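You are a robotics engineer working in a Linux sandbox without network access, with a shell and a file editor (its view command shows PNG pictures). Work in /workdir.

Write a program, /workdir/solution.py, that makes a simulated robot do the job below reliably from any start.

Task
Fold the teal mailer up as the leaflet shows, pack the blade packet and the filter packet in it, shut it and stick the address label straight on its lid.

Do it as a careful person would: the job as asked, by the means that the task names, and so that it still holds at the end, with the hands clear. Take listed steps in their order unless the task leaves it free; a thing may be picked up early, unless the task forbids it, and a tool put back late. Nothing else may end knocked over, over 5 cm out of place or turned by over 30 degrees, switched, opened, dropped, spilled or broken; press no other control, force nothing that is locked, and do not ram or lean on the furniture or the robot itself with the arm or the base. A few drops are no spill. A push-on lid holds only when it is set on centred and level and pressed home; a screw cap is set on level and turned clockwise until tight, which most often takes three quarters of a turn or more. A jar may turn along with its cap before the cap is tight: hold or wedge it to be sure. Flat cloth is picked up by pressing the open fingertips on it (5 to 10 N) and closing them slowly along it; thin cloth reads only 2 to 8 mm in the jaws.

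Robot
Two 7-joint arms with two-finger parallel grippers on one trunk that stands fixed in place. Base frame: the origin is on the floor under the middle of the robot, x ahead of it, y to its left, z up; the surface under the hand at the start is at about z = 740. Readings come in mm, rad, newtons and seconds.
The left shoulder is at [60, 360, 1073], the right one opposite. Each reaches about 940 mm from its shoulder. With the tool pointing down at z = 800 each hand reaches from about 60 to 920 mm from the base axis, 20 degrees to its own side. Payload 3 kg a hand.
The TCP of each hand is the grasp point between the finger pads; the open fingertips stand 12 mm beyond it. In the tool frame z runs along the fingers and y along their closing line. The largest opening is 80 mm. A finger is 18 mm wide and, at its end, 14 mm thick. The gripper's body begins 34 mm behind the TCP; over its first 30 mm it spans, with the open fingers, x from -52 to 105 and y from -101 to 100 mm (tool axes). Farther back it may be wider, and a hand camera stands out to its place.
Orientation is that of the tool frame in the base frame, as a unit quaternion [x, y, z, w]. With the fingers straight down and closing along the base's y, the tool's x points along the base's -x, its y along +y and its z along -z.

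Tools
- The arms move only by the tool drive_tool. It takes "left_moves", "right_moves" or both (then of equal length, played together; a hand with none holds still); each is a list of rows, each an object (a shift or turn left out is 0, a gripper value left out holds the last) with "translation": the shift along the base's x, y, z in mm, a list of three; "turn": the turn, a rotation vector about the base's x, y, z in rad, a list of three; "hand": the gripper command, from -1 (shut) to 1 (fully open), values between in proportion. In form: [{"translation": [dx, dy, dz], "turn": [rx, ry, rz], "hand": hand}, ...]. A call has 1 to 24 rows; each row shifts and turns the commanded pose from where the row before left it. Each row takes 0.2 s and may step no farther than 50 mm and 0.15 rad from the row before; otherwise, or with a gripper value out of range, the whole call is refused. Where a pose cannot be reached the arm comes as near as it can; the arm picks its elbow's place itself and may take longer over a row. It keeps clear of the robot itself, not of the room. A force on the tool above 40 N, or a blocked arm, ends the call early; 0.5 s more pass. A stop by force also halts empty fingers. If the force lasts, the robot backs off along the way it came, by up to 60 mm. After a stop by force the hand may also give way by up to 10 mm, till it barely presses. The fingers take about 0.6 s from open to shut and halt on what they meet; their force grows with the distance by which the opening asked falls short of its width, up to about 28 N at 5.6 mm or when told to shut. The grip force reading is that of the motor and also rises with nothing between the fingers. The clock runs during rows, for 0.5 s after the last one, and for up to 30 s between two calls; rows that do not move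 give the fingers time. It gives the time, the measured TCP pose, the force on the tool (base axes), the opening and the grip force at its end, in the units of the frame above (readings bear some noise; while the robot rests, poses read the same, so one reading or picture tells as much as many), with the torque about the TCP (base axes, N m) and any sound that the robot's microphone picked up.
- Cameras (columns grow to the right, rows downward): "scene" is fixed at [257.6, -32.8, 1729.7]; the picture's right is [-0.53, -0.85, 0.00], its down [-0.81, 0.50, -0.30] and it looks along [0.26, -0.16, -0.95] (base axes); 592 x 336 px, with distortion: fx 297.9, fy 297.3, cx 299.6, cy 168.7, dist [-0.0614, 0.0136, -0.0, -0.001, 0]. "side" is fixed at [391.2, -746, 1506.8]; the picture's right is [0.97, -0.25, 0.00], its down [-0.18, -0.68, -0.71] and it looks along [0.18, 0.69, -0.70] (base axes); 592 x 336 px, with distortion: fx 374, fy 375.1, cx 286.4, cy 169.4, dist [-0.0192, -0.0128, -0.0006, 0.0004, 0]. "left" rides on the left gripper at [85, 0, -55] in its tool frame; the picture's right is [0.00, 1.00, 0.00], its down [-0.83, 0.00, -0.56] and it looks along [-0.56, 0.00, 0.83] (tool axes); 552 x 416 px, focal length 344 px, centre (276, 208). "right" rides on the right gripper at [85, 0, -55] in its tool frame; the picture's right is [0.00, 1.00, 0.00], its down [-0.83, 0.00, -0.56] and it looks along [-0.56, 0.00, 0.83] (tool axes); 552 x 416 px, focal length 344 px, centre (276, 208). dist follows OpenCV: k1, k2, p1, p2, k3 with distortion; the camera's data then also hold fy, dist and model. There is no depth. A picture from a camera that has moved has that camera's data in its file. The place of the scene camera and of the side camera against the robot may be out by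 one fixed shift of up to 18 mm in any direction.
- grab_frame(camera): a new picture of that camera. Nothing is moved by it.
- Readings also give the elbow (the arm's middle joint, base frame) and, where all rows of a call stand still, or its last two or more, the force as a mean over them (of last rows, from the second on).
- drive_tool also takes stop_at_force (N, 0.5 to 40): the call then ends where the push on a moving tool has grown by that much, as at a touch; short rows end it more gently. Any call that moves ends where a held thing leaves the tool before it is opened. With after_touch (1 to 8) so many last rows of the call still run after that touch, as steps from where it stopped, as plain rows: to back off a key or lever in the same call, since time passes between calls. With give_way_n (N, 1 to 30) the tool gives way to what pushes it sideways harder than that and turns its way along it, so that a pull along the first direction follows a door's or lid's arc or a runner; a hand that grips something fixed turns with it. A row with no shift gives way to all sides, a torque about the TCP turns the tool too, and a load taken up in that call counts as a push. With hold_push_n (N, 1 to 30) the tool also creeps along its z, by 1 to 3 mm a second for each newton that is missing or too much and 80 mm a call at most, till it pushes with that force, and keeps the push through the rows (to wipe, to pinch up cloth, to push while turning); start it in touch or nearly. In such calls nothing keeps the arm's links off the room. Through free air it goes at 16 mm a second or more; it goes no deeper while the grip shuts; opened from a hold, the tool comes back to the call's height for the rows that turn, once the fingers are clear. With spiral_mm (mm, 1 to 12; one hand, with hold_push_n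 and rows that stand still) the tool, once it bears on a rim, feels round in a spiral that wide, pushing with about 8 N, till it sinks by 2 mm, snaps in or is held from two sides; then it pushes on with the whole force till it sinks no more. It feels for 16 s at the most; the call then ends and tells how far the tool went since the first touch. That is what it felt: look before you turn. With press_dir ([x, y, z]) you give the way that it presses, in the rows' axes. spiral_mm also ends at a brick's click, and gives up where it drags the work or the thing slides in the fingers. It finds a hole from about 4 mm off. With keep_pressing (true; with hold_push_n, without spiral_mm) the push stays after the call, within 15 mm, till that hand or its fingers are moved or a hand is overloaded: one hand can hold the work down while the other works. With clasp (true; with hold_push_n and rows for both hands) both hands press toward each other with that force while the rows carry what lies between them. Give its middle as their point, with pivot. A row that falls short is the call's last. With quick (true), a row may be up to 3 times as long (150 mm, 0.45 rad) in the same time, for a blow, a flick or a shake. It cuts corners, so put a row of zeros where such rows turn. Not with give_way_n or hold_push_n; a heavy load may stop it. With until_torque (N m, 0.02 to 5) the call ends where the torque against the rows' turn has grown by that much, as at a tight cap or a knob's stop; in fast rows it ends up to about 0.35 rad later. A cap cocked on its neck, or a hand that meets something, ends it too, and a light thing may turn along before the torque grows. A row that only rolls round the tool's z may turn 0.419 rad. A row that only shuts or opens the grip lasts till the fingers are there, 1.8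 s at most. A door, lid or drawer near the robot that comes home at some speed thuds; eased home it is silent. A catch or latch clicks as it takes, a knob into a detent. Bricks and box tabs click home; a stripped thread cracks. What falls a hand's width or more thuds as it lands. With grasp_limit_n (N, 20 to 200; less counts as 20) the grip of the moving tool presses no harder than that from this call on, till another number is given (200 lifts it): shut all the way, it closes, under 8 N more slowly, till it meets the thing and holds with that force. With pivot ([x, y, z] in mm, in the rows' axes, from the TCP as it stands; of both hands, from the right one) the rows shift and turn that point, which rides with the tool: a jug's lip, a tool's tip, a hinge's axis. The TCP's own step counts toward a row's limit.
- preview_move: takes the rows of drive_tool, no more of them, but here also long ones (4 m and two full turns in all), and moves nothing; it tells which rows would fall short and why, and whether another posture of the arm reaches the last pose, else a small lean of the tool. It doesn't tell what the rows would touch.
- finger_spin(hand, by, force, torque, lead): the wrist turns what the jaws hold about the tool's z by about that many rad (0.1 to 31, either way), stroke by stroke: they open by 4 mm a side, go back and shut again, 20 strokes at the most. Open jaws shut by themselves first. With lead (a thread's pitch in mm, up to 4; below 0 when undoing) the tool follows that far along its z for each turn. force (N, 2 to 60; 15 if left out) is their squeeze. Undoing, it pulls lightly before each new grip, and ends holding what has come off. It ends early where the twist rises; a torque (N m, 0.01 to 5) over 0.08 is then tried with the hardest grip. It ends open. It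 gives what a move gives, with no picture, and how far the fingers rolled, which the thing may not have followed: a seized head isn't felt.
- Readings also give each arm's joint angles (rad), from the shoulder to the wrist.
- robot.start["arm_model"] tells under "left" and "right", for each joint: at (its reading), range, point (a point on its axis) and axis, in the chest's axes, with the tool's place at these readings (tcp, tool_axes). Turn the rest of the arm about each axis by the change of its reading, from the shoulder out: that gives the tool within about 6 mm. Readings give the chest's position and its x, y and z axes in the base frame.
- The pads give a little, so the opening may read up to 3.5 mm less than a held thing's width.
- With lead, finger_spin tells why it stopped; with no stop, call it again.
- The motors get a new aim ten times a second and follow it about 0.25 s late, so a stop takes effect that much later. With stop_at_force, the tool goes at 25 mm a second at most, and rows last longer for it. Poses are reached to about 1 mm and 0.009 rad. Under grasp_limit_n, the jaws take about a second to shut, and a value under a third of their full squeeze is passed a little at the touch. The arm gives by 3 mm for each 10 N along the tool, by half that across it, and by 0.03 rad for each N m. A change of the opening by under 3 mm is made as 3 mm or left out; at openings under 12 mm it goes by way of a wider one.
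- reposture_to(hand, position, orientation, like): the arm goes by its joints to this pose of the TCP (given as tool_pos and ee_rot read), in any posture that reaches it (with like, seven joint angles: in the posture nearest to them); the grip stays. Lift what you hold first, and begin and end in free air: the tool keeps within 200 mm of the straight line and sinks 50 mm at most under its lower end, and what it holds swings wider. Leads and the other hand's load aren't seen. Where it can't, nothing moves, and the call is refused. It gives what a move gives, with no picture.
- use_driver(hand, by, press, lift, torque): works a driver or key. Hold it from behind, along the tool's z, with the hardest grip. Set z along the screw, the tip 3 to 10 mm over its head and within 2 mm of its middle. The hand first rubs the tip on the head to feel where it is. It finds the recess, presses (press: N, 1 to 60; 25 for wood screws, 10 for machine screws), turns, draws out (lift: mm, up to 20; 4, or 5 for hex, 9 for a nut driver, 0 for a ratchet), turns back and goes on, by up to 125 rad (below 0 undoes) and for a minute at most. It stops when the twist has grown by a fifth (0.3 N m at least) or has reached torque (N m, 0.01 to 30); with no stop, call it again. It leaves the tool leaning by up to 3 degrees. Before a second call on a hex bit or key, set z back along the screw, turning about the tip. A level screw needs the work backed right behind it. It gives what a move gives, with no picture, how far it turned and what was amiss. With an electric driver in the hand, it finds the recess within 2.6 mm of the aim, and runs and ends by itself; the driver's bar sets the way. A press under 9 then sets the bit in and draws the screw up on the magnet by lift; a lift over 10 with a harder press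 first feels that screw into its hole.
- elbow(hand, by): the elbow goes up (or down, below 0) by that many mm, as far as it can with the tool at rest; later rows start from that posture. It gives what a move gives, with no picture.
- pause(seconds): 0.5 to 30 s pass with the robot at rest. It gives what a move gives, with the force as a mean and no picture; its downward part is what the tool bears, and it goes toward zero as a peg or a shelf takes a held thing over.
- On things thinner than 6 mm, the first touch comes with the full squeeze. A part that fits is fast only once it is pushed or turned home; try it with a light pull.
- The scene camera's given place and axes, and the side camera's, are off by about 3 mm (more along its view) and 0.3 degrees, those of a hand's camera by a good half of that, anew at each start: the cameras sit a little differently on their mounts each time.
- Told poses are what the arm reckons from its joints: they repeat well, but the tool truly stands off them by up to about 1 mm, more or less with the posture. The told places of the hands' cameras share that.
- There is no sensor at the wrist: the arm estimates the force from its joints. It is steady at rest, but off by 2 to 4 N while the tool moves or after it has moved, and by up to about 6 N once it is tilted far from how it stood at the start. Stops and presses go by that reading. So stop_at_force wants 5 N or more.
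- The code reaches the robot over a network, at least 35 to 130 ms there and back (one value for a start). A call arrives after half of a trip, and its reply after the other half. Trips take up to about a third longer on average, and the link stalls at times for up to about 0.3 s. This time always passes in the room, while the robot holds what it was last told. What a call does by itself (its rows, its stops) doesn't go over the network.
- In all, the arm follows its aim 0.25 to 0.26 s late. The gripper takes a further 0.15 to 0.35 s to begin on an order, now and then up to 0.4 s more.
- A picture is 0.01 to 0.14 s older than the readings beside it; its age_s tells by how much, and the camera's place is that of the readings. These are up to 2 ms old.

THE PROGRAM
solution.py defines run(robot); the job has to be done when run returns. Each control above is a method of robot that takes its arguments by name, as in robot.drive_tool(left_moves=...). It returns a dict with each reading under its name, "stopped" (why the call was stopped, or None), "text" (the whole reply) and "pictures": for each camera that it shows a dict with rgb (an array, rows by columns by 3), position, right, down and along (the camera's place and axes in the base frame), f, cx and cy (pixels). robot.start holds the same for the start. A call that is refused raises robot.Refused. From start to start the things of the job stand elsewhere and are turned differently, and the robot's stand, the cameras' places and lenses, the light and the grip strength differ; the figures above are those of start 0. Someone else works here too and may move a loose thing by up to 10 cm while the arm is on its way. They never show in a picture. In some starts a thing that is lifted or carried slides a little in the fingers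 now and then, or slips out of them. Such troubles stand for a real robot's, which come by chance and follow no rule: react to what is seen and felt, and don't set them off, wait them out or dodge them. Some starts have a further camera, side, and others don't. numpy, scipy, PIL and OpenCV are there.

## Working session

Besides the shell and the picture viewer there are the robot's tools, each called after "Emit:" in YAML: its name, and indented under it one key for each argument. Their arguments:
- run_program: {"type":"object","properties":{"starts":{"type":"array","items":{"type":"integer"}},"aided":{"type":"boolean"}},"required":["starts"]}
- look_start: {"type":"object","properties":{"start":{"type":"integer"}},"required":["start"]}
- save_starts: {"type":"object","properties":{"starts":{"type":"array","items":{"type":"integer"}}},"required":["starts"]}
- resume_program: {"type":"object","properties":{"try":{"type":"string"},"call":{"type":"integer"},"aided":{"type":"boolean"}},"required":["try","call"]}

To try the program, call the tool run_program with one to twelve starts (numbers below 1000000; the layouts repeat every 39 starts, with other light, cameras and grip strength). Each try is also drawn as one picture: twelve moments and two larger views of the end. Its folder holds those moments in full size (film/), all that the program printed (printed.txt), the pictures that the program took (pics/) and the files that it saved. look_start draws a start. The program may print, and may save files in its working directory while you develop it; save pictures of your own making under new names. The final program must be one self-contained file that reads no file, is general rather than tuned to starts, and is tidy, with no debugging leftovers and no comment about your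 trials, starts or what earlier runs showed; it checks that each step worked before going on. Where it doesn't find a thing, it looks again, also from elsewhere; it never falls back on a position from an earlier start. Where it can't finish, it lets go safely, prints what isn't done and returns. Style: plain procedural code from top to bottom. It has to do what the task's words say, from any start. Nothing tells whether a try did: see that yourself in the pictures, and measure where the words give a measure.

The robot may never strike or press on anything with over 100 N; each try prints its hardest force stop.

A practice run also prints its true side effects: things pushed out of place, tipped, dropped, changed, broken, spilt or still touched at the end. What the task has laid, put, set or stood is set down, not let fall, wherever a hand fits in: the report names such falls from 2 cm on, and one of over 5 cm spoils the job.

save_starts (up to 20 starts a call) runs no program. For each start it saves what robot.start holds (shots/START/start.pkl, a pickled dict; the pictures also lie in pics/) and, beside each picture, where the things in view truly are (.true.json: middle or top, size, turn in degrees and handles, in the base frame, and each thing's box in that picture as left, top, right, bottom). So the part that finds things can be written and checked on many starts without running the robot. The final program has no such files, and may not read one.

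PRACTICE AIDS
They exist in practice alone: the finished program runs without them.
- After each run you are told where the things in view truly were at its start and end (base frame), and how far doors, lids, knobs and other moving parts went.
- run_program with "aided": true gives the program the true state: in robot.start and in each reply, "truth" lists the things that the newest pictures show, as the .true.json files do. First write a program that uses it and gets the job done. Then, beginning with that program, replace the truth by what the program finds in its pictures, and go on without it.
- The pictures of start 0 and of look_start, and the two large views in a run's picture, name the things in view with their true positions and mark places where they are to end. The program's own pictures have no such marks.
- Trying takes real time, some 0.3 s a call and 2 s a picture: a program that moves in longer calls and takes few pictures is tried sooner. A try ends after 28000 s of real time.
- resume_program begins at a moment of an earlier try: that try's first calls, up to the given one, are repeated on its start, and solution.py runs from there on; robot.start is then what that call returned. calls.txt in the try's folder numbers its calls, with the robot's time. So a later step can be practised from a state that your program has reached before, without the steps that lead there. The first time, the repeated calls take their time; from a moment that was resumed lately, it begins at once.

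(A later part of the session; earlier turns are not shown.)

Emit:
run_program:
  starts: [126,146,79,80,81,82]
  aided: true

```text
start 126: the program ran to its end; ended at 1096 s after 545 calls; force stops 2, the hardest at 40 N; side effects: none; picture: runs/059_start126/film.png
truly, at the start (base frame, mm): teal mailer middle [422.0, -48.0, 741.0], turned -100.0 degrees; blade packet middle [518.0, 232.0, 748.0], turned -61.0 degrees; teal mailer inside top [426.0, -49.0, 743.0], turned -100.0 degrees; filter packet middle [640.0, 225.0, 748.0], turned 93.0 degrees; address label middle [580.0, -328.0, 815.0], turned -100.0 degrees; label feeder middle [624.0, -336.0, 777.0], turned -100.0 degrees; teal mailer left inner wall middle [455.0, 130.0, 741.0], turned to 0.0 degrees (shut 90.0, open 0.0); yellow charging plug middle [524.0, 331.0, 746.0], turned -90.0 degrees; teal mailer left wall top middle [449.0, 99.0, 741.0], turned to 0.0 degrees (shut 90.0, open 0.0); teal mailer right lid wing middle [567.0, -175.0, 741.0], turned to 0.0 degrees (shut 90.0, open 0.0); teal mailer left back ear middle [522.0, 44.0, 741.0], turned to 0.0 degrees (shut 90.0, open 0.0); mailer leaflet middle [779.0, -90.0, 885.0], turned -90.0 degrees; teal mailer left outer wall middle [443.0, 67.0, 741.0], turned to -0.0 degrees (shut 90.0, open 0.0); teal mailer left lid wing middle [602.0, 19.0, 741.0], turned to 0.0 degrees (shut 90.0, open 0.0); yellow charging plug middle [524.0, 379.0, 746.0], turned -90.0 degrees; teal mailer right back ear middle [483.0, -170.0, 741.0], turned to 0.0 degrees (shut 90.0, open 0.0)
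truly, at the end (base frame, mm): teal mailer middle [478.0, -40.0, 741.0], turned 87.0 degrees; blade packet middle [450.0, -38.0, 751.0], turned -94.0 degrees; teal mailer inside top [474.0, -40.0, 743.0], turned 87.0 degrees; filter packet middle [491.0, -40.0, 751.0], turned -93.0 degrees; address label middle [478.0, -18.0, 799.0], turned -94.0 degrees; teal mailer left wall top middle [473.0, -125.0, 800.0], turned to 88.6 degrees (shut 90.0, open 0.0); teal mailer right wall top middle [483.0, 45.0, 800.0], turned to 89.9 degrees (shut 90.0, open 0.0); label feeder middle [624.0, -336.0, 777.0], turned -100.0 degrees; teal mailer left outer wall middle [473.0, -128.0, 771.0], turned to 89.5 degrees (shut 90.0, open 0.0); teal mailer right outer wall middle [483.0, 48.0, 771.0], turned to 89.5 degrees (shut 90.0, open 0.0); teal mailer left lid wing middle [473.0, -117.0, 776.0], turned to 90.9 degrees (shut 90.0, open 0.0); teal mailer right lid wing middle [482.0, 36.0, 776.0], turned to 92.4 degrees (shut 90.0, open 0.0); teal mailer left front ear middle [504.0, -127.0, 769.0], turned to 89.5 degrees (shut 90.0, open 0.0); teal mailer left inner wall middle [473.0, -121.0, 771.0], turned to 90.7 degrees (shut 90.0, open 0.0); teal mailer right inner wall middle [483.0, 41.0, 771.0], turned to 89.4 degrees (shut 90.0, open 0.0); teal mailer right back ear middle [454.0, 47.0, 769.0], turned to 89.5 degrees (shut 90.0, open 0.0)
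truly, parts that move: teal mailer left inner wall turns from 90 (shut) to 0 (open) degrees: 0 at the start, 0 to 109.6 on the way, 90.7 at the end; teal mailer left wall top turns from 90 (shut) to 0 (open) degrees: 0 at the start, 0 to 98.9 on the way, 88.6 at the end; teal mailer right lid wing turns from 90 (shut) to 0 (open) degrees: 0 at the start, 0 to 155.3 on the way, 92.4 at the end; teal mailer left back ear turns from 90 (shut) to 0 (open) degrees: 0 at the start, -0.4 to 135.5 on the way, 89.5 at the end; teal mailer left outer wall turns from 90 (shut) to 0 (open) degrees: -0 at the start, -0 to 90.4 on the way, 89.5 at the end; teal mailer left lid wing turns from 90 (shut) to 0 (open) degrees: 0 at the start, 0 to 153.7 on the way, 90.9 at the end; teal mailer right back ear turns from 90 (shut) to 0 (open) degrees: 0 at the start, -0.8 to 135.3 on the way, 89.5 at the end; teal mailer tuck flap turns from 90 (shut) to 0 (open) degrees: -0 at the start, -19.1 to 172 on the way, 88.3 at the end
11 17s edge 263 [ 421.  -48. -100.] e(-1 0 -0) mount [-3.2 -3.9] [-0.8 -2.7]
48 76s run (421 -48 -100)    
53 84s bring_over_e (422 -49 -100)    
   ! 55 push_flat/skim:1029 stopped in row 3 (right hand): the force on the tool passed  
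Trouble with folding the front: stopped in row 3 (right hand): the force on the tool passed its limit at 40 N (the readings are from after the stop); the commanded pose is now the measured one
64 100s ensure (421 -48 -100)    
69 107s bring_over_e (422 -49 -100)    
   ! 71 push_flat/skim:1029 stopped in row 3 (right hand): the force on the tool passed  
Trouble with folding the front: stopped in row 3 (right hand): the force on the tool passed its limit at 40 N (the readings are from after the stop); the commanded pose is now the measured one
80 123s ensure (421 -48 -100)    
85 130s bring_over_e (422 -49 -100)    
98 152s bring (357 -17 -91)    
118 211s fold_at_edge (359 -16 -91)   fr=93 fe+=-30 fe-=-30 
134 252s bring (514 -15 90)    
153 308s fold_at_edge (516 -15 90)   tu=105 
176 366s fold_wing (520 -14 90)   w+=93 
199 428s fold_wing (522 -13 90)   w-=93 
224 497s fold_back_wa (411 -16 90)   ba=72 li=-75 
238 525s bring (497 -5 90)    
266 582s fold_ears (497 -4 90)   fe+=85 be+=78 
Trying from elsewhere: reposture_to was refused: it found no way there; nothing moved
301 646s fold_side (499 -5 90)   ba=87 o+=88 t+=90 i+=90 be+:78/90
329 708s fold_ears (499 -5 90)  m0.72 be+=90 fe-=85 be-=78 
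343 734s bring (497 80 90)  m0.73  
376 790s fold_side (497 80 90)   o-=88 t-=90 i-=90 be-:78/90
390 816s bring (479 -41 91)   be-=90 
415 859s pack (478 -41 90)  m0.72  
435 890s pack (478 -41 91)  m0.71  
435 890s filter [492. -36.  91.] e(-0 5 1) m0.97
470 968s shut_lid (478 -39 87)   li=95 tu=88 
486 1006s held [ 1. -2.  0.] m0.72
500 1037s lay_label (478 -39 87)    
500 1037s on lid e(-2 1 2) m1.00
545 1096s dab_label (478 -40 87)    
The mailer is folded, packed, shut and labelled.

start 146: the program ran to its end; ended at 1021 s after 508 calls; force stops 0; side effects: none; picture: runs/059_start146/film.png
truly, at the start (base frame, mm): teal mailer middle [429.0, -145.0, 741.0], turned -70.0 degrees; blade packet middle [509.0, 182.0, 748.0], turned -150.0 degrees; teal mailer inside top [433.0, -143.0, 743.0], turned -70.0 degrees; filter packet middle [738.0, 166.0, 748.0], turned -116.0 degrees; address label middle [458.0, -462.0, 815.0], turned -66.0 degrees; yellow charging plug middle [574.0, 281.0, 746.0], turned -90.0 degrees; label feeder middle [500.0, -444.0, 777.0], turned -66.0 degrees; teal mailer left lid wing middle [550.0, 5.0, 741.0], turned to 0.0 degrees (shut 90.0, open 0.0); yellow charging plug middle [574.0, 329.0, 746.0], turned -90.0 degrees; red charging lead middle [453.0, 305.0, 743.0]; teal mailer left back ear middle [468.0, -14.0, 741.0], turned to 0.0 degrees (shut 90.0, open 0.0); teal mailer right inner wall middle [492.0, -315.0, 741.0], turned to 0.0 degrees (shut 90.0, open 0.0); teal mailer right wall top middle [481.0, -285.0, 741.0], turned to 0.0 degrees (shut 90.0, open 0.0); teal mailer left inner wall middle [366.0, 26.0, 741.0], turned to 0.0 degrees (shut 90.0, open 0.0); yellow charging plug middle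 [574.0, 389.0, 746.0], turned -90.0 degrees; teal mailer tuck flap middle [656.0, -61.0, 741.0], turned to -0.0 degrees (shut 90.0, open 0.0)
truly, at the end (base frame, mm): teal mailer middle [527.0, -41.0, 741.0], turned 87.0 degrees; blade packet middle [494.0, -37.0, 751.0], turned 87.0 degrees; teal mailer inside top [523.0, -41.0, 743.0], turned 87.0 degrees; address label middle [458.0, -462.0, 815.0], turned -66.0 degrees; teal mailer left wall top middle [522.0, -126.0, 800.0], turned to 89.0 degrees (shut 90.0, open 0.0); teal mailer right wall top middle [531.0, 44.0, 800.0], turned to 89.3 degrees (shut 90.0, open 0.0); teal mailer left outer wall middle [522.0, -129.0, 771.0], turned to 89.5 degrees (shut 90.0, open 0.0); label feeder middle [500.0, -444.0, 777.0], turned -66.0 degrees; teal mailer left lid wing middle [522.0, -117.0, 776.0], turned to 92.1 degrees (shut 90.0, open 0.0); teal mailer right outer wall middle [531.0, 48.0, 771.0], turned to 89.5 degrees (shut 90.0, open 0.0); teal mailer right lid wing middle [530.0, 37.0, 776.0], turned to 88.9 degrees (shut 90.0, open 0.0); yellow charging plug middle [574.0, 281.0, 746.0], turned -90.0 degrees; teal mailer left inner wall middle [523.0, -122.0, 771.0], turned to 90.3 degrees (shut 90.0, open 0.0); teal mailer left front ear middle [553.0, -127.0, 769.0], turned to 89.5 degrees (shut 90.0, open 0.0); teal mailer right inner wall middle [531.0, 41.0, 771.0], turned to 90.0 degrees (shut 90.0, open 0.0); teal mailer right back ear middle [501.0, 46.0, 769.0], turned to 89.5 degrees (shut 90.0, open 0.0)
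truly, parts that move: teal mailer left lid wing turns from 90 (shut) to 0 (open) degrees: 0 at the start, 0 to 156.1 on the way, 92.1 at the end; teal mailer left back ear turns from 90 (shut) to 0 (open) degrees: 0 at the start, -4 to 135.6 on the way, 89.5 at the end; teal mailer right inner wall turns from 90 (shut) to 0 (open) degrees: 0 at the start, -0.4 to 103.7 on the way, 90 at the end; teal mailer right wall top turns from 90 (shut) to 0 (open) degrees: 0 at the start, -0.5 to 99.1 on the way, 89.3 at the end; teal mailer left inner wall turns from 90 (shut) to 0 (open) degrees: 0 at the start, -0.1 to 105.2 on the way, 90.3 at the end; teal mailer tuck flap turns from 90 (shut) to 0 (open) degrees: -0 at the start, -17.4 to 172 on the way, 88.1 at the end; teal mailer right outer wall turns from 90 (shut) to 0 (open) degrees: -0 at the start, -2.1 to 90.5 on the way, 89.5 at the end; teal mailer right back ear turns from 90 (shut) to 0 (open) degrees: 0 at the start, -1.1 to 135.4 on the way, 89.5 at the end
.74 ba=89 o+=89 t+=90 i+=90 be+:78/90
311 678s fold_ears (546 -41 90)  m0.75 be+=90 fe-=85 be-=78 
325 703s bring (546 30 90)  m0.73  
358 758s fold_side (546 32 90)  m0.71 o-=88 t-=90 i-=90 be-:78/90
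372 783s bring (526 -41 90) e(-3 1 -0) m0.72 be-=90 
397 826s pack (526 -41 90)    
397 826s blade [496. -33. -90.] e(0 7 -0) m1.00
417 857s pack (526 -41 90)    
452 936s shut_lid (524 -39 87) e(-3 1 0)  li=83 tu=88 
Trying from elsewhere: reposture_to was refused: it found no way there; nothing moved
Trying from elsewhere: reposture_to was refused: it found no way there; nothing moved
Trying from elsewhere: reposture_to was refused: it found no way there; nothing moved
   ! 461 lay_label/peel_label:1599  oached as far as the arm can: row 1 (row 1: the arm would meet the robot's body; short by 20.0 mm and 0.0 rad)
Trouble with laying the label on: a pose was out of reach
466 960s ensure (524 -39 87) e(-3 1 -0)   
Trying from elsewhere: reposture_to was refused: it found no way there; nothing moved
Trying from elsewhere: reposture_to was refused: it found no way there; nothing moved
Trying from elsewhere: reposture_to was refused: it found no way there; nothing moved
   ! 475 lay_label/peel_label:1599  oached as far as the arm can: row 1 (row 1: the arm would meet the robot's body; short by 19.0 mm and 0.0 rad)
Trouble with laying the label on: a pose was out of reach
480 981s ensure (524 -40 87)    
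Trying from elsewhere: reposture_to was refused: it found no way there; nothing moved
Trying from elsewhere: reposture_to was refused: it found no way there; nothing moved
Trying from elsewhere: reposture_to was refused: it found no way there; nothing moved
   ! 489 lay_label/peel_label:1599  oached as far as the arm can: row 1 (row 1: the arm would meet the robot's body; short by 18.0 mm and 0.0 rad)
Trouble with laying the label on: a pose was out of reach
494 1001s ensure (524 -39 87) e(-3 1 0)   
Trying from elsewhere: reposture_to was refused: it found no way there; nothing moved
Trying from elsewhere: reposture_to was refused: it found no way there; nothing moved
Trying from elsewhere: reposture_to was refused: it found no way there; nothing moved
   ! 503 lay_label/peel_label:1599  oached as far as the arm can: row 1 (row 1: the arm would meet the robot's body; short by 20.0 mm and 0.0 rad)
Trouble with laying the label on: a pose was out of reach
508 1021s ensure (524 -40 87) e(-3 1 -0)   
Stopped (gave up on laying the label on). Not done: labelling it.

start 79: the program ran to its end; ended at 1065 s after 538 calls; force stops 0; side effects: none; picture: runs/059_start79/film.png
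truly, at the start (base frame, mm): teal mailer middle [495.0, -83.0, 741.0], turned -85.0 degrees; blade packet middle [776.0, 234.0, 748.0], turned 45.0 degrees; teal mailer inside top [499.0, -83.0, 743.0], turned -85.0 degrees; filter packet middle [784.0, 70.0, 748.0], turned -18.0 degrees; address label middle [674.0, -301.0, 815.0], turned -92.0 degrees; label feeder middle [720.0, -303.0, 777.0], turned -92.0 degrees; teal mailer right inner wall middle [513.0, -264.0, 741.0], turned to 0.0 degrees (shut 90.0, open 0.0); teal mailer right back ear middle [587.0, -184.0, 741.0], turned to 0.0 degrees (shut 90.0, open 0.0); teal mailer right wall top middle [509.0, -232.0, 741.0], turned to 0.0 degrees (shut 90.0, open 0.0); teal mailer right outer wall middle [506.0, -200.0, 741.0], turned to -0.0 degrees (shut 90.0, open 0.0); teal mailer right lid wing middle [669.0, -165.0, 741.0], turned to 0.0 degrees (shut 90.0, open 0.0); teal mailer right front ear middle [424.0, -199.0, 741.0], turned to -0.0 degrees (shut 90.0, open 0.0); teal mailer back wall middle [578.0, -75.0, 741.0], turned to -0.0 degrees (shut 90.0, open 0.0); teal mailer lid middle [659.0, -68.0, 741.0], turned to -0.0 degrees (shut 90.0, open 0.0); teal mailer front wall middle [413.0, -91.0, 741.0], turned to -0.0 degrees (shut 90.0, open 0.0); teal mailer left inner wall middle [478.0, 98.0, 741.0], turned to 0.0 degrees (shut 90.0, open 0.0)
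truly, at the end (base frame, mm): teal mailer middle [533.0, -41.0, 741.0], turned 86.0 degrees; blade packet middle [503.0, -37.0, 751.0], turned 87.0 degrees; teal mailer inside top [529.0, -41.0, 743.0], turned 86.0 degrees; filter packet middle [545.0, -41.0, 751.0], turned 86.0 degrees; address label middle [530.0, -23.0, 799.0], turned -93.0 degrees; teal mailer left wall top middle [528.0, -126.0, 800.0], turned to 89.1 degrees (shut 90.0, open 0.0); teal mailer right wall top middle [538.0, 44.0, 800.0], turned to 88.6 degrees (shut 90.0, open 0.0); teal mailer left outer wall middle [527.0, -130.0, 771.0], turned to 89.5 degrees (shut 90.0, open 0.0); teal mailer right outer wall middle [538.0, 47.0, 771.0], turned to 89.5 degrees (shut 90.0, open 0.0); teal mailer left lid wing middle [527.0, -118.0, 776.0], turned to 91.7 degrees (shut 90.0, open 0.0); teal mailer right lid wing middle [537.0, 36.0, 776.0], turned to 89.0 degrees (shut 90.0, open 0.0); teal mailer left front ear middle [558.0, -128.0, 769.0], turned to 89.5 degrees (shut 90.0, open 0.0); teal mailer left inner wall middle [528.0, -123.0, 771.0], turned to 90.2 degrees (shut 90.0, open 0.0); teal mailer right inner wall middle [538.0, 40.0, 771.0], turned to 90.7 degrees (shut 90.0, open 0.0); teal mailer right back ear middle [508.0, 45.0, 769.0], turned to 89.5 degrees (shut 90.0, open 0.0); teal mailer left back ear middle [498.0, -125.0, 769.0], turned to 89.5 degrees (shut 90.0, open 0.0)
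truly, parts that move: teal mailer right inner wall turns from 90 (shut) to 0 (open) degrees: 0 at the start, -0.2 to 109.3 on the way, 90.7 at the end; teal mailer right back ear turns from 90 (shut) to 0 (open) degrees: 0 at the start, -0.5 to 134.8 on the way, 89.5 at the end; teal mailer right wall top turns from 90 (shut) to 0 (open) degrees: 0 at the start, -0.2 to 99 on the way, 88.6 at the end; teal mailer right outer wall turns from 90 (shut) to 0 (open) degrees: -0 at the start, -1.6 to 90.4 on the way, 89.5 at the end; teal mailer right lid wing turns from 90 (shut) to 0 (open) degrees: 0 at the start, 0 to 155 on the way, 89 at the end; teal mailer right front ear turns from 90 (shut) to 0 (open) degrees: -0 at the start, -49.9 to 150.3 on the way, 89.5 at the end; teal mailer back wall turns from 90 (shut) to 0 (open) degrees: -0 at the start, -0.1 to 134.5 on the way, 91.2 at the end; teal mailer lid turns from 90 (shut) to 0 (open) degrees: -0 at the start, -131.7 to 91.5 on the way, 91.3 at the end
11 18s edge 414 [494. -83. -84.] e(-1 0 0) mount [0.7 0.3] [0.7 2.5]
16 32s blade [739. 189.  46.] e(2 1 0) m0.95
54 89s run (494 -82 -85)    
59 96s bring_over_e (494 -83 -85)    
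71 113s bring (484 -34 -82)    
76 119s bring_over_e (484 -35 -82)    
88 135s bring (476 4 -79)    
93 142s bring_over_e (477 4 -80)    
106 162s bring (497 14 -90)    
126 221s fold_at_edge (499 13 -90)   fr=92 fe+=-26 fe-=-27 
142 263s bring (654 13 90)    
161 318s fold_at_edge (656 13 90)   tu=106 
184 376s fold_wing (658 13 90)   w+=93 
207 434s fold_wing (660 14 90)   w-=94 
232 500s fold_back_wa (563 13 91)   ba=72 li=-76 
246 525s bring (548 22 90)    
274 581s fold_ears (547 23 90)   fe+=85 be+=78 w+:93/84
308 643s fold_side (546 23 90)  m0.72 ba=88 o+=89 t+=90 i+=90 be+:78/90 w+:93/84
336 704s fold_ears (547 22 91)  m0.73 be+=90 fe-=85 be-=78 w+:93/84
369 763s fold_side (546 22 91)  m0.72 o-=88 t-=90 i-=90 w+:93/84 be-:78/90
383 787s bring (533 -40 90)  m0.68 be-=90 w+:93/84
408 831s pack (533 -40 90)  m0.74  w+:93/84
408 831s blade [505. -34.  89.] e(-0 5 -1) m0.86
428 862s pack (533 -40 90)    w+:93/84
463 942s shut_lid (531 -40 87)   li=95 tu=88 
479 977s held [-2. -0. -0.] m0.79
493 1008s lay_label (531 -40 87)    
493 1008s on lid e(-3 -2 2) m1.00
538 1065s dab_label (531 -40 87)    
The mailer is folded, packed, shut and labelled.

start 80: the program ran to its end; ended at 1035 s after 517 calls; force stops 0; side effects: none; picture: runs/059_start80/film.png
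truly, at the start (base frame, mm): teal mailer middle [664.0, -96.0, 741.0], turned 66.0 degrees; blade packet middle [675.0, 259.0, 748.0], turned -173.0 degrees; teal mailer inside top [660.0, -94.0, 743.0], turned 66.0 degrees; filter packet middle [576.0, 174.0, 748.0], turned -49.0 degrees; address label middle [794.0, -359.0, 815.0], turned -73.0 degrees; teal mailer right lid wing middle [554.0, 62.0, 741.0], turned to 0.0 degrees (shut 90.0, open 0.0); teal mailer left back ear middle [545.0, -161.0, 741.0], turned to 0.0 degrees (shut 90.0, open 0.0); teal mailer left inner wall middle [589.0, -261.0, 741.0], turned to 0.0 degrees (shut 90.0, open 0.0); teal mailer left wall top middle [602.0, -232.0, 741.0], turned to 0.0 degrees (shut 90.0, open 0.0); teal mailer left lid wing middle [473.0, -117.0, 741.0], turned to 0.0 degrees (shut 90.0, open 0.0); teal mailer left outer wall middle [615.0, -203.0, 741.0], turned to -0.0 degrees (shut 90.0, open 0.0); teal mailer right back ear middle [635.0, 37.0, 741.0], turned to 0.0 degrees (shut 90.0, open 0.0); teal mailer tuck flap middle [444.0, 4.0, 741.0], turned to -0.0 degrees (shut 90.0, open 0.0); teal mailer lid middle [514.0, -28.0, 741.0], turned to -0.0 degrees (shut 90.0, open 0.0); teal mailer back wall middle [588.0, -61.0, 741.0], turned to -0.0 degrees (shut 90.0, open 0.0); teal mailer left front ear middle [693.0, -228.0, 741.0], turned to -0.0 degrees (shut 90.0, open 0.0)
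truly, at the end (base frame, mm): teal mailer middle [538.0, -41.0, 741.0], turned 86.0 degrees; blade packet middle [509.0, -41.0, 751.0], turned 87.0 degrees; teal mailer inside top [534.0, -40.0, 743.0], turned 86.0 degrees; filter packet middle [552.0, -41.0, 751.0], turned 86.0 degrees; address label middle [537.0, -18.0, 799.0], turned -94.0 degrees; teal mailer left wall top middle [532.0, -126.0, 800.0], turned to 88.9 degrees (shut 90.0, open 0.0); teal mailer right wall top middle [544.0, 44.0, 800.0], turned to 89.2 degrees (shut 90.0, open 0.0); teal mailer left outer wall middle [532.0, -129.0, 771.0], turned to 89.5 degrees (shut 90.0, open 0.0); teal mailer left lid wing middle [532.0, -117.0, 776.0], turned to 92.2 degrees (shut 90.0, open 0.0); teal mailer right outer wall middle [544.0, 48.0, 771.0], turned to 89.5 degrees (shut 90.0, open 0.0); teal mailer left front ear middle [563.0, -128.0, 769.0], turned to 89.5 degrees (shut 90.0, open 0.0); teal mailer right lid wing middle [543.0, 35.0, 776.0], turned to 92.2 degrees (shut 90.0, open 0.0); teal mailer left inner wall middle [532.0, -122.0, 771.0], turned to 90.4 degrees (shut 90.0, open 0.0); teal mailer right inner wall middle [544.0, 40.0, 771.0], turned to 90.1 degrees (shut 90.0, open 0.0); teal mailer right back ear middle [514.0, 46.0, 769.0], turned to 89.5 degrees (shut 90.0, open 0.0); teal mailer left back ear middle [502.0, -124.0, 769.0], turned to 89.5 degrees (shut 90.0, open 0.0)
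truly, parts that move: teal mailer right lid wing turns from 90 (shut) to 0 (open) degrees: 0 at the start, 0 to 155.2 on the way, 92.2 at the end; teal mailer left back ear turns from 90 (shut) to 0 (open) degrees: 0 at the start, -0.5 to 135.5 on the way, 89.5 at the end; teal mailer left inner wall turns from 90 (shut) to 0 (open) degrees: 0 at the start, 0 to 106.4 on the way, 90.4 at the end; teal mailer left wall top turns from 90 (shut) to 0 (open) degrees: 0 at the start, 0 to 98.8 on the way, 88.9 at the end; teal mailer left lid wing turns from 90 (shut) to 0 (open) degrees: 0 at the start, 0 to 155.5 on the way, 92.2 at the end; teal mailer left outer wall turns from 90 (shut) to 0 (open) degrees: -0 at the start, -0 to 90.4 on the way, 89.5 at the end; teal mailer right back ear turns from 90 (shut) to 0 (open) degrees: 0 at the start, -0.4 to 135.1 on the way, 89.5 at the end; teal mailer tuck flap turns from 90 (shut) to 0 (open) degrees: -0 at the start, -18.5 to 172 on the way, 88.3 at the end
11 18s edge 466 [666. -96.  65.] e(2 -1 -0) mount [-0.6  0.3] [-1.7 -0.7]
32 53s run (666 -96 65)    
37 60s bring_over_e (665 -96 65)    
51 83s bring (711 -29 88)    
70 139s fold_at_edge (713 -29 88)   tu=105 
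86 178s bring (552 -22 -90)    
106 237s fold_at_edge (555 -21 -90)   fr=93 fe+=-30 fe-=-30 
122 278s bring (710 -21 90)    
145 332s fold_wing (716 -20 90)   w+=95 
168 389s fold_wing (723 -18 90)  m0.74 w-=95 
193 454s fold_back_wa (620 -20 90)   ba=72 li=-78 
207 480s bring (553 -41 90)    
235 535s fold_ears (556 -40 90)   fe+=85 be+=78 
269 597s fold_side (559 -42 90) e(3 -1 0) m0.73 ba=87 o+=89 t+=90 i+=90 be+:78/90
297 657s fold_ears (562 -43 91)  m0.70 be+=90 fe-=85 be-=78 
311 681s bring (552 -40 90)  m0.71  
344 736s fold_side (554 -40 90)  m0.68 o-=89 t-=90 i-=90 be-:78/90
358 760s bring (536 -40 90)  m0.66 be-=90 
383 802s pack (536 -40 90)    
403 833s pack (536 -40 90)    
438 912s shut_lid (538 -40 86)   li=89 tu=88 
Trying from elsewhere: reposture_to was refused: it found no way there; nothing moved
Trying from elsewhere: reposture_to was refused: it found no way there; nothing moved
Trying from elsewhere: reposture_to was refused: it found no way there; nothing moved
Trying from elsewhere: reposture_to was refused: it found no way there; nothing moved
458 948s held [ 2. -1. -1.] m0.76
472 978s lay_label (538 -39 86)    
472 978s on lid e(-1 1 2) m1.00
517 1035s dab_label (539 -41 86)    
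The mailer is folded, packed, shut and labelled.

start 81: the program ran to its end; ended at 1080 s after 538 calls; force stops 2, the hardest at 40 N; side effects: none; picture: runs/059_start81/film.png
truly, at the start (base frame, mm): teal mailer middle [592.0, -119.0, 741.0], turned -88.0 degrees; blade packet middle [707.0, 252.0, 748.0], turned 86.0 degrees; teal mailer inside top [596.0, -119.0, 743.0], turned -88.0 degrees; filter packet middle [643.0, 153.0, 748.0], turned 1.0 degrees; address label middle [623.0, -409.0, 815.0], turned -62.0 degrees; teal mailer right wall top middle [598.0, -269.0, 741.0], turned to 0.0 degrees (shut 90.0, open 0.0); teal mailer right outer wall middle [597.0, -237.0, 741.0], turned to -0.0 degrees (shut 90.0, open 0.0); teal mailer right inner wall middle [599.0, -301.0, 741.0], turned to 0.0 degrees (shut 90.0, open 0.0); label feeder middle [663.0, -388.0, 777.0], turned -62.0 degrees; teal mailer right front ear middle [515.0, -231.0, 741.0], turned to -0.0 degrees (shut 90.0, open 0.0); teal mailer right back ear middle [678.0, -225.0, 741.0], turned to 0.0 degrees (shut 90.0, open 0.0); teal mailer front wall middle [509.0, -123.0, 741.0], turned to 0.0 degrees (shut 90.0, open 0.0); teal mailer back wall middle [675.0, -116.0, 741.0], turned to -0.0 degrees (shut 90.0, open 0.0); teal mailer right lid wing middle [761.0, -211.0, 741.0], turned to 0.0 degrees (shut 90.0, open 0.0); teal mailer lid middle [756.0, -113.0, 741.0], turned to -0.0 degrees (shut 90.0, open 0.0); teal mailer left inner wall middle [584.0, 62.0, 741.0], turned to 0.0 degrees (shut 90.0, open 0.0)
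truly, at the end (base frame, mm): teal mailer middle [538.0, -41.0, 741.0], turned 86.0 degrees; blade packet middle [510.0, -38.0, 751.0], turned 85.0 degrees; teal mailer inside top [534.0, -41.0, 743.0], turned 86.0 degrees; filter packet middle [552.0, -40.0, 751.0], turned 86.0 degrees; address label middle [623.0, -409.0, 815.0], turned -62.0 degrees; teal mailer left wall top middle [531.0, -126.0, 800.0], turned to 89.1 degrees (shut 90.0, open 0.0); teal mailer right wall top middle [544.0, 44.0, 800.0], turned to 88.4 degrees (shut 90.0, open 0.0); teal mailer left outer wall middle [531.0, -129.0, 771.0], turned to 89.5 degrees (shut 90.0, open 0.0); label feeder middle [663.0, -388.0, 777.0], turned -62.0 degrees; teal mailer left lid wing middle [531.0, -118.0, 776.0], turned to 90.8 degrees (shut 90.0, open 0.0); teal mailer right outer wall middle [544.0, 47.0, 771.0], turned to 89.5 degrees (shut 90.0, open 0.0); teal mailer right lid wing middle [543.0, 35.0, 776.0], turned to 91.2 degrees (shut 90.0, open 0.0); teal mailer left front ear middle [562.0, -128.0, 769.0], turned to 89.5 degrees (shut 90.0, open 0.0); teal mailer left inner wall middle [531.0, -122.0, 771.0], turned to 90.2 degrees (shut 90.0, open 0.0); teal mailer right inner wall middle [544.0, 40.0, 771.0], turned to 90.9 degrees (shut 90.0, open 0.0); teal mailer right back ear middle [514.0, 46.0, 769.0], turned to 89.5 degrees (shut 90.0, open 0.0)
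truly, parts that move: teal mailer right wall top turns from 90 (shut) to 0 (open) degrees: 0 at the start, -0.3 to 99.1 on the way, 88.4 at the end; teal mailer right outer wall turns from 90 (shut) to 0 (open) degrees: -0 at the start, -1.6 to 90.4 on the way, 89.5 at the end; teal mailer right inner wall turns from 90 (shut) to 0 (open) degrees: 0 at the start, -0.2 to 101.8 on the way, 90.9 at the end; teal mailer right front ear turns from 90 (shut) to 0 (open) degrees: -0 at the start, -58 to 149.6 on the way, 89.5 at the end; teal mailer right back ear turns from 90 (shut) to 0 (open) degrees: 0 at the start, -0.6 to 134.7 on the way, 89.5 at the end; teal mailer front wall turns from 90 (shut) to 0 (open) degrees: 0 at the start, 0 to 154.6 on the way, 89.3 at the end; teal mailer back wall turns from 90 (shut) to 0 (open) degrees: -0 at the start, -0.1 to 134.6 on the way, 91.1 at the end; teal mailer right lid wing turns from 90 (shut) to 0 (open) degrees: 0 at the start, 0 to 153.5 on the way, 91.2 at the end
n row 3 (right hand): the force on the tool passed  
Trouble with folding the front: stopped in row 3 (right hand): the force on the tool passed its limit at 40 N (the readings are from after the stop); the commanded pose is now the measured one
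86 136s ensure (503 -56 -91)    
91 148s bring_over_e (503 -55 -91)    
   ! 93 push_flat/skim:1029 stopped in row 4 (left hand): the force on the tool passed i 
Trouble with folding the front: stopped in row 4 (left hand): the force on the tool passed its limit at 40 N (the readings are from after the stop); the commanded pose is now the measured one
103 166s ensure (500 -57 -91)    
123 227s fold_at_edge (503 -56 -91)   fr=93 fe+=-31 fe-=-30 
139 269s bring (657 -56 90)    
158 327s fold_at_edge (659 -55 90)   tu=105 
181 385s fold_wing (665 -57 89)   w+=92 
204 442s fold_wing (671 -57 89)   w-=95 
229 507s fold_back_wa (569 -55 90)   ba=73 li=-76 
243 532s bring (552 -40 90)    
271 590s fold_ears (554 -39 90)   fe+=85 be+=78 
305 653s fold_side (557 -39 90)  m0.70 ba=87 o+=88 t+=90 i+=90 be+:78/90
333 714s fold_ears (560 -40 90)  m0.74 be+=90 fe-=85 be-=78 
347 740s bring (551 38 90)  m0.69  
384 803s fold_side (554 38 90)  m0.69 o-=89 t-=90 i-=90 be-:78/90
398 828s bring (537 -41 90)  m0.71 be-=90 
423 868s pack (537 -41 90)  m0.70  
423 868s blade [510. -35.  89.] e(2 6 0) m0.92
443 899s pack (537 -40 90)  m0.68  
443 899s filter [552. -33.  91.] e(2 6 1) m0.97
478 980s shut_lid (540 -41 86)   li=95 tu=88 
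   ! 485 lay_label/peel_label:1600  d as far as the arm can: row 1 (row 1: joint 5 at its end (1 is at the shoulder); short by 8.0 mm and 0.0 rad)
Trouble with laying the label on: a pose was out of reach
493 1008s ensure (540 -40 86)    
   ! 500 lay_label/peel_label:1600  d as far as the arm can: row 1 (row 1: joint 5 at its end (1 is at the shoulder); short by 7.0 mm and 0.0 rad)
Trouble with laying the label on: a pose was out of reach
508 1032s ensure (540 -41 86)    
   ! 515 lay_label/peel_label:1600  d as far as the arm can: row 1 (row 1: joint 5 at its end (1 is at the shoulder); short by 8.0 mm and 0.0 rad)
Trouble with laying the label on: a pose was out of reach
523 1056s ensure (540 -40 86)    
   ! 530 lay_label/peel_label:1600  d as far as the arm can: row 1 (row 1: joint 5 at its end (1 is at the shoulder); short by 6.0 mm and 0.0 rad)
Trouble with laying the label on: a pose was out of reach
538 1080s ensure (540 -40 86)    
Stopped (gave up on laying the label on). Not done: labelling it.

start 82: the program ran to its end; ended at 1056 s after 517 calls; force stops 0; side effects: none; picture: runs/059_start82/film.png
truly, at the start (base frame, mm): teal mailer middle [488.0, -152.0, 741.0], turned -99.0 degrees; blade packet middle [570.0, 125.0, 748.0], turned -125.0 degrees; teal mailer inside top [491.0, -152.0, 743.0], turned -99.0 degrees; filter packet middle [435.0, 170.0, 748.0], turned -94.0 degrees; address label middle [603.0, -460.0, 815.0], turned -69.0 degrees; teal mailer right inner wall middle [458.0, -331.0, 741.0], turned to 0.0 degrees (shut 90.0, open 0.0); teal mailer right wall top middle [463.0, -300.0, 741.0], turned to 0.0 degrees (shut 90.0, open 0.0); teal mailer right outer wall middle [468.0, -268.0, 741.0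], turned to -0.0 degrees (shut 90.0, open 0.0); teal mailer right front ear middle [389.0, -246.0, 741.0], turned to -0.0 degrees (shut 90.0, open 0.0); teal mailer right back ear middle [550.0, -272.0, 741.0], turned to 0.0 degrees (shut 90.0, open 0.0); teal mailer left inner wall middle [517.0, 28.0, 741.0], turned to 0.0 degrees (shut 90.0, open 0.0); label feeder middle [645.0, -444.0, 777.0], turned -69.0 degrees; teal mailer left wall top middle [512.0, -4.0, 741.0], turned to 0.0 degrees (shut 90.0, open 0.0); teal mailer right lid wing middle [634.0, -275.0, 741.0], turned to 0.0 degrees (shut 90.0, open 0.0); red charging lead middle [503.0, 305.0, 743.0]; teal mailer front wall middle [406.0, -138.0, 741.0], turned to 0.0 degrees (shut 90.0, open 0.0)
truly, at the end (base frame, mm): teal mailer middle [534.0, -40.0, 741.0], turned 86.0 degrees; blade packet middle [504.0, -41.0, 751.0], turned -95.0 degrees; teal mailer inside top [530.0, -39.0, 743.0], turned 86.0 degrees; filter packet middle [546.0, -41.0, 751.0], turned -94.0 degrees; address label middle [603.0, -460.0, 815.0], turned -69.0 degrees; teal mailer right wall top middle [540.0, 45.0, 799.0], turned to 93.5 degrees (shut 90.0, open 0.0); teal mailer left wall top middle [528.0, -125.0, 800.0], turned to 89.9 degrees (shut 90.0, open 0.0); teal mailer right outer wall middle [540.0, 49.0, 771.0], turned to 89.5 degrees (shut 90.0, open 0.0); teal mailer right lid wing middle [539.0, 37.0, 776.0], turned to 90.1 degrees (shut 90.0, open 0.0); teal mailer left outer wall middle [528.0, -128.0, 771.0], turned to 89.5 degrees (shut 90.0, open 0.0); teal mailer left lid wing middle [528.0, -116.0, 776.0], turned to 91.7 degrees (shut 90.0, open 0.0); teal mailer right back ear middle [510.0, 47.0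, 769.0], turned to 89.5 degrees (shut 90.0, open 0.0); teal mailer right inner wall middle [540.0, 42.0, 771.0], turned to 85.8 degrees (shut 90.0, open 0.0); teal mailer left front ear middle [558.0, -127.0, 769.0], turned to 89.5 degrees (shut 90.0, open 0.0); teal mailer left inner wall middle [528.0, -121.0, 771.0], turned to 89.4 degrees (shut 90.0, open 0.0); teal mailer right front ear middle [571.0, 43.0, 769.0], turned to 89.5 degrees (shut 90.0, open 0.0)
truly, parts that move: teal mailer right inner wall turns from 90 (shut) to 0 (open) degrees: 0 at the start, -0.3 to 108.9 on the way, 85.8 at the end; teal mailer right wall top turns from 90 (shut) to 0 (open) degrees: 0 at the start, -0.4 to 99.1 on the way, 93.5 at the end; teal mailer right outer wall turns from 90 (shut) to 0 (open) degrees: -0 at the start, -1.7 to 90.5 on the way, 89.5 at the end; teal mailer right front ear turns from 90 (shut) to 0 (open) degrees: -0 at the start, -52.4 to 149.4 on the way, 89.5 at the end; teal mailer right back ear turns from 90 (shut) to 0 (open) degrees: 0 at the start, -1.4 to 135.4 on the way, 89.5 at the end; teal mailer left inner wall turns from 90 (shut) to 0 (open) degrees: 0 at the start, 0 to 106.4 on the way, 89.4 at the end; teal mailer left wall top turns from 90 (shut) to 0 (open) degrees: 0 at the start, 0 to 98.7 on the way, 89.9 at the end; teal mailer right lid wing turns from 90 (shut) to 0 (open) degrees: 0 at the start, 0 to 155.9 on the way, 90.1 at the end
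11 18s edge 365 [ 486. -153.  -99.] e(-1 -1 -0) mount [ 0.3 -1.4] [-0.   0.4]
48 80s run (486 -153 -99)    
53 88s bring_over_e (486 -153 -99)    
65 105s bring (489 -100 -96)    
70 112s bring_over_e (490 -99 -96)  m0.71  
83 132s bring (448 -63 -91)    
103 192s fold_at_edge (450 -62 -91)   fr=92 fe+=-27 fe-=-29 
119 234s bring (606 -61 90)    
138 291s fold_at_edge (607 -61 90)   tu=106 
161 349s fold_wing (610 -63 89)   w+=96 
184 409s fold_wing (614 -63 89)   w-=94 
209 476s fold_back_wa (513 -61 90)   ba=73 li=-78 
223 501s bring (548 -39 90)    
251 558s fold_ears (548 -39 90)   fe+=85 be+=78 
289 630s fold_side (551 -39 89)   ba=87 o+=90 t+=90 i+=90 be+:78/90
317 692s fold_ears (550 -39 89)  m0.70 be+=90 fe-=85 be-=78 
331 717s bring (548 -6 90)  m0.74  
364 773s fold_side (547 -6 90)   o-=88 t-=90 i-=90 be-:78/90
378 798s bring (534 -41 90)   be-=90 
403 841s pack (534 -40 90)  m0.72  
403 841s blade [505. -49.  90.] e(-0 -6 -0) m0.96
423 872s pack (534 -41 90)  m0.71  
458 954s shut_lid (534 -41 86)   li=86 tu=90 
   ! 465 lay_label/peel_label:1600  d as far as the arm can: row 1 (row 1: joint 5 at its end (1 is at the shoulder); short by 6.0 mm and 0.0 rad)
Trouble with laying the label on: a pose was out of reach
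473 982s ensure (534 -41 86)    
Trying from elsewhere: reposture_to was refused: it found no way there; nothing moved
   ! 480 lay_label/peel_label:1599  d as far as the arm can: row 3 (row 3: joint 5 at its end (1 is at the shoulder); short by 3.0 mm and 0.0 rad)
Trouble with laying the label on: a pose was out of reach
488 1008s ensure (534 -41 86)    
   ! 494 lay_label/peel_label:1599  d as far as the arm can: row 3 (row 3: joint 5 at its end (1 is at the shoulder); short by 3.0 mm and 0.0 rad)
Trouble with laying the label on: a pose was out of reach
502 1031s ensure (534 -41 86)    
   ! 509 lay_label/peel_label:1600  d as far as the arm can: row 1 (row 1: joint 5 at its end (1 is at the shoulder); short by 8.0 mm and 0.0 rad)
Trouble with laying the label on: a pose was out of reach
517 1056s ensure (534 -40 86)    
Stopped (gave up on laying the label on). Not done: labelling it.
```

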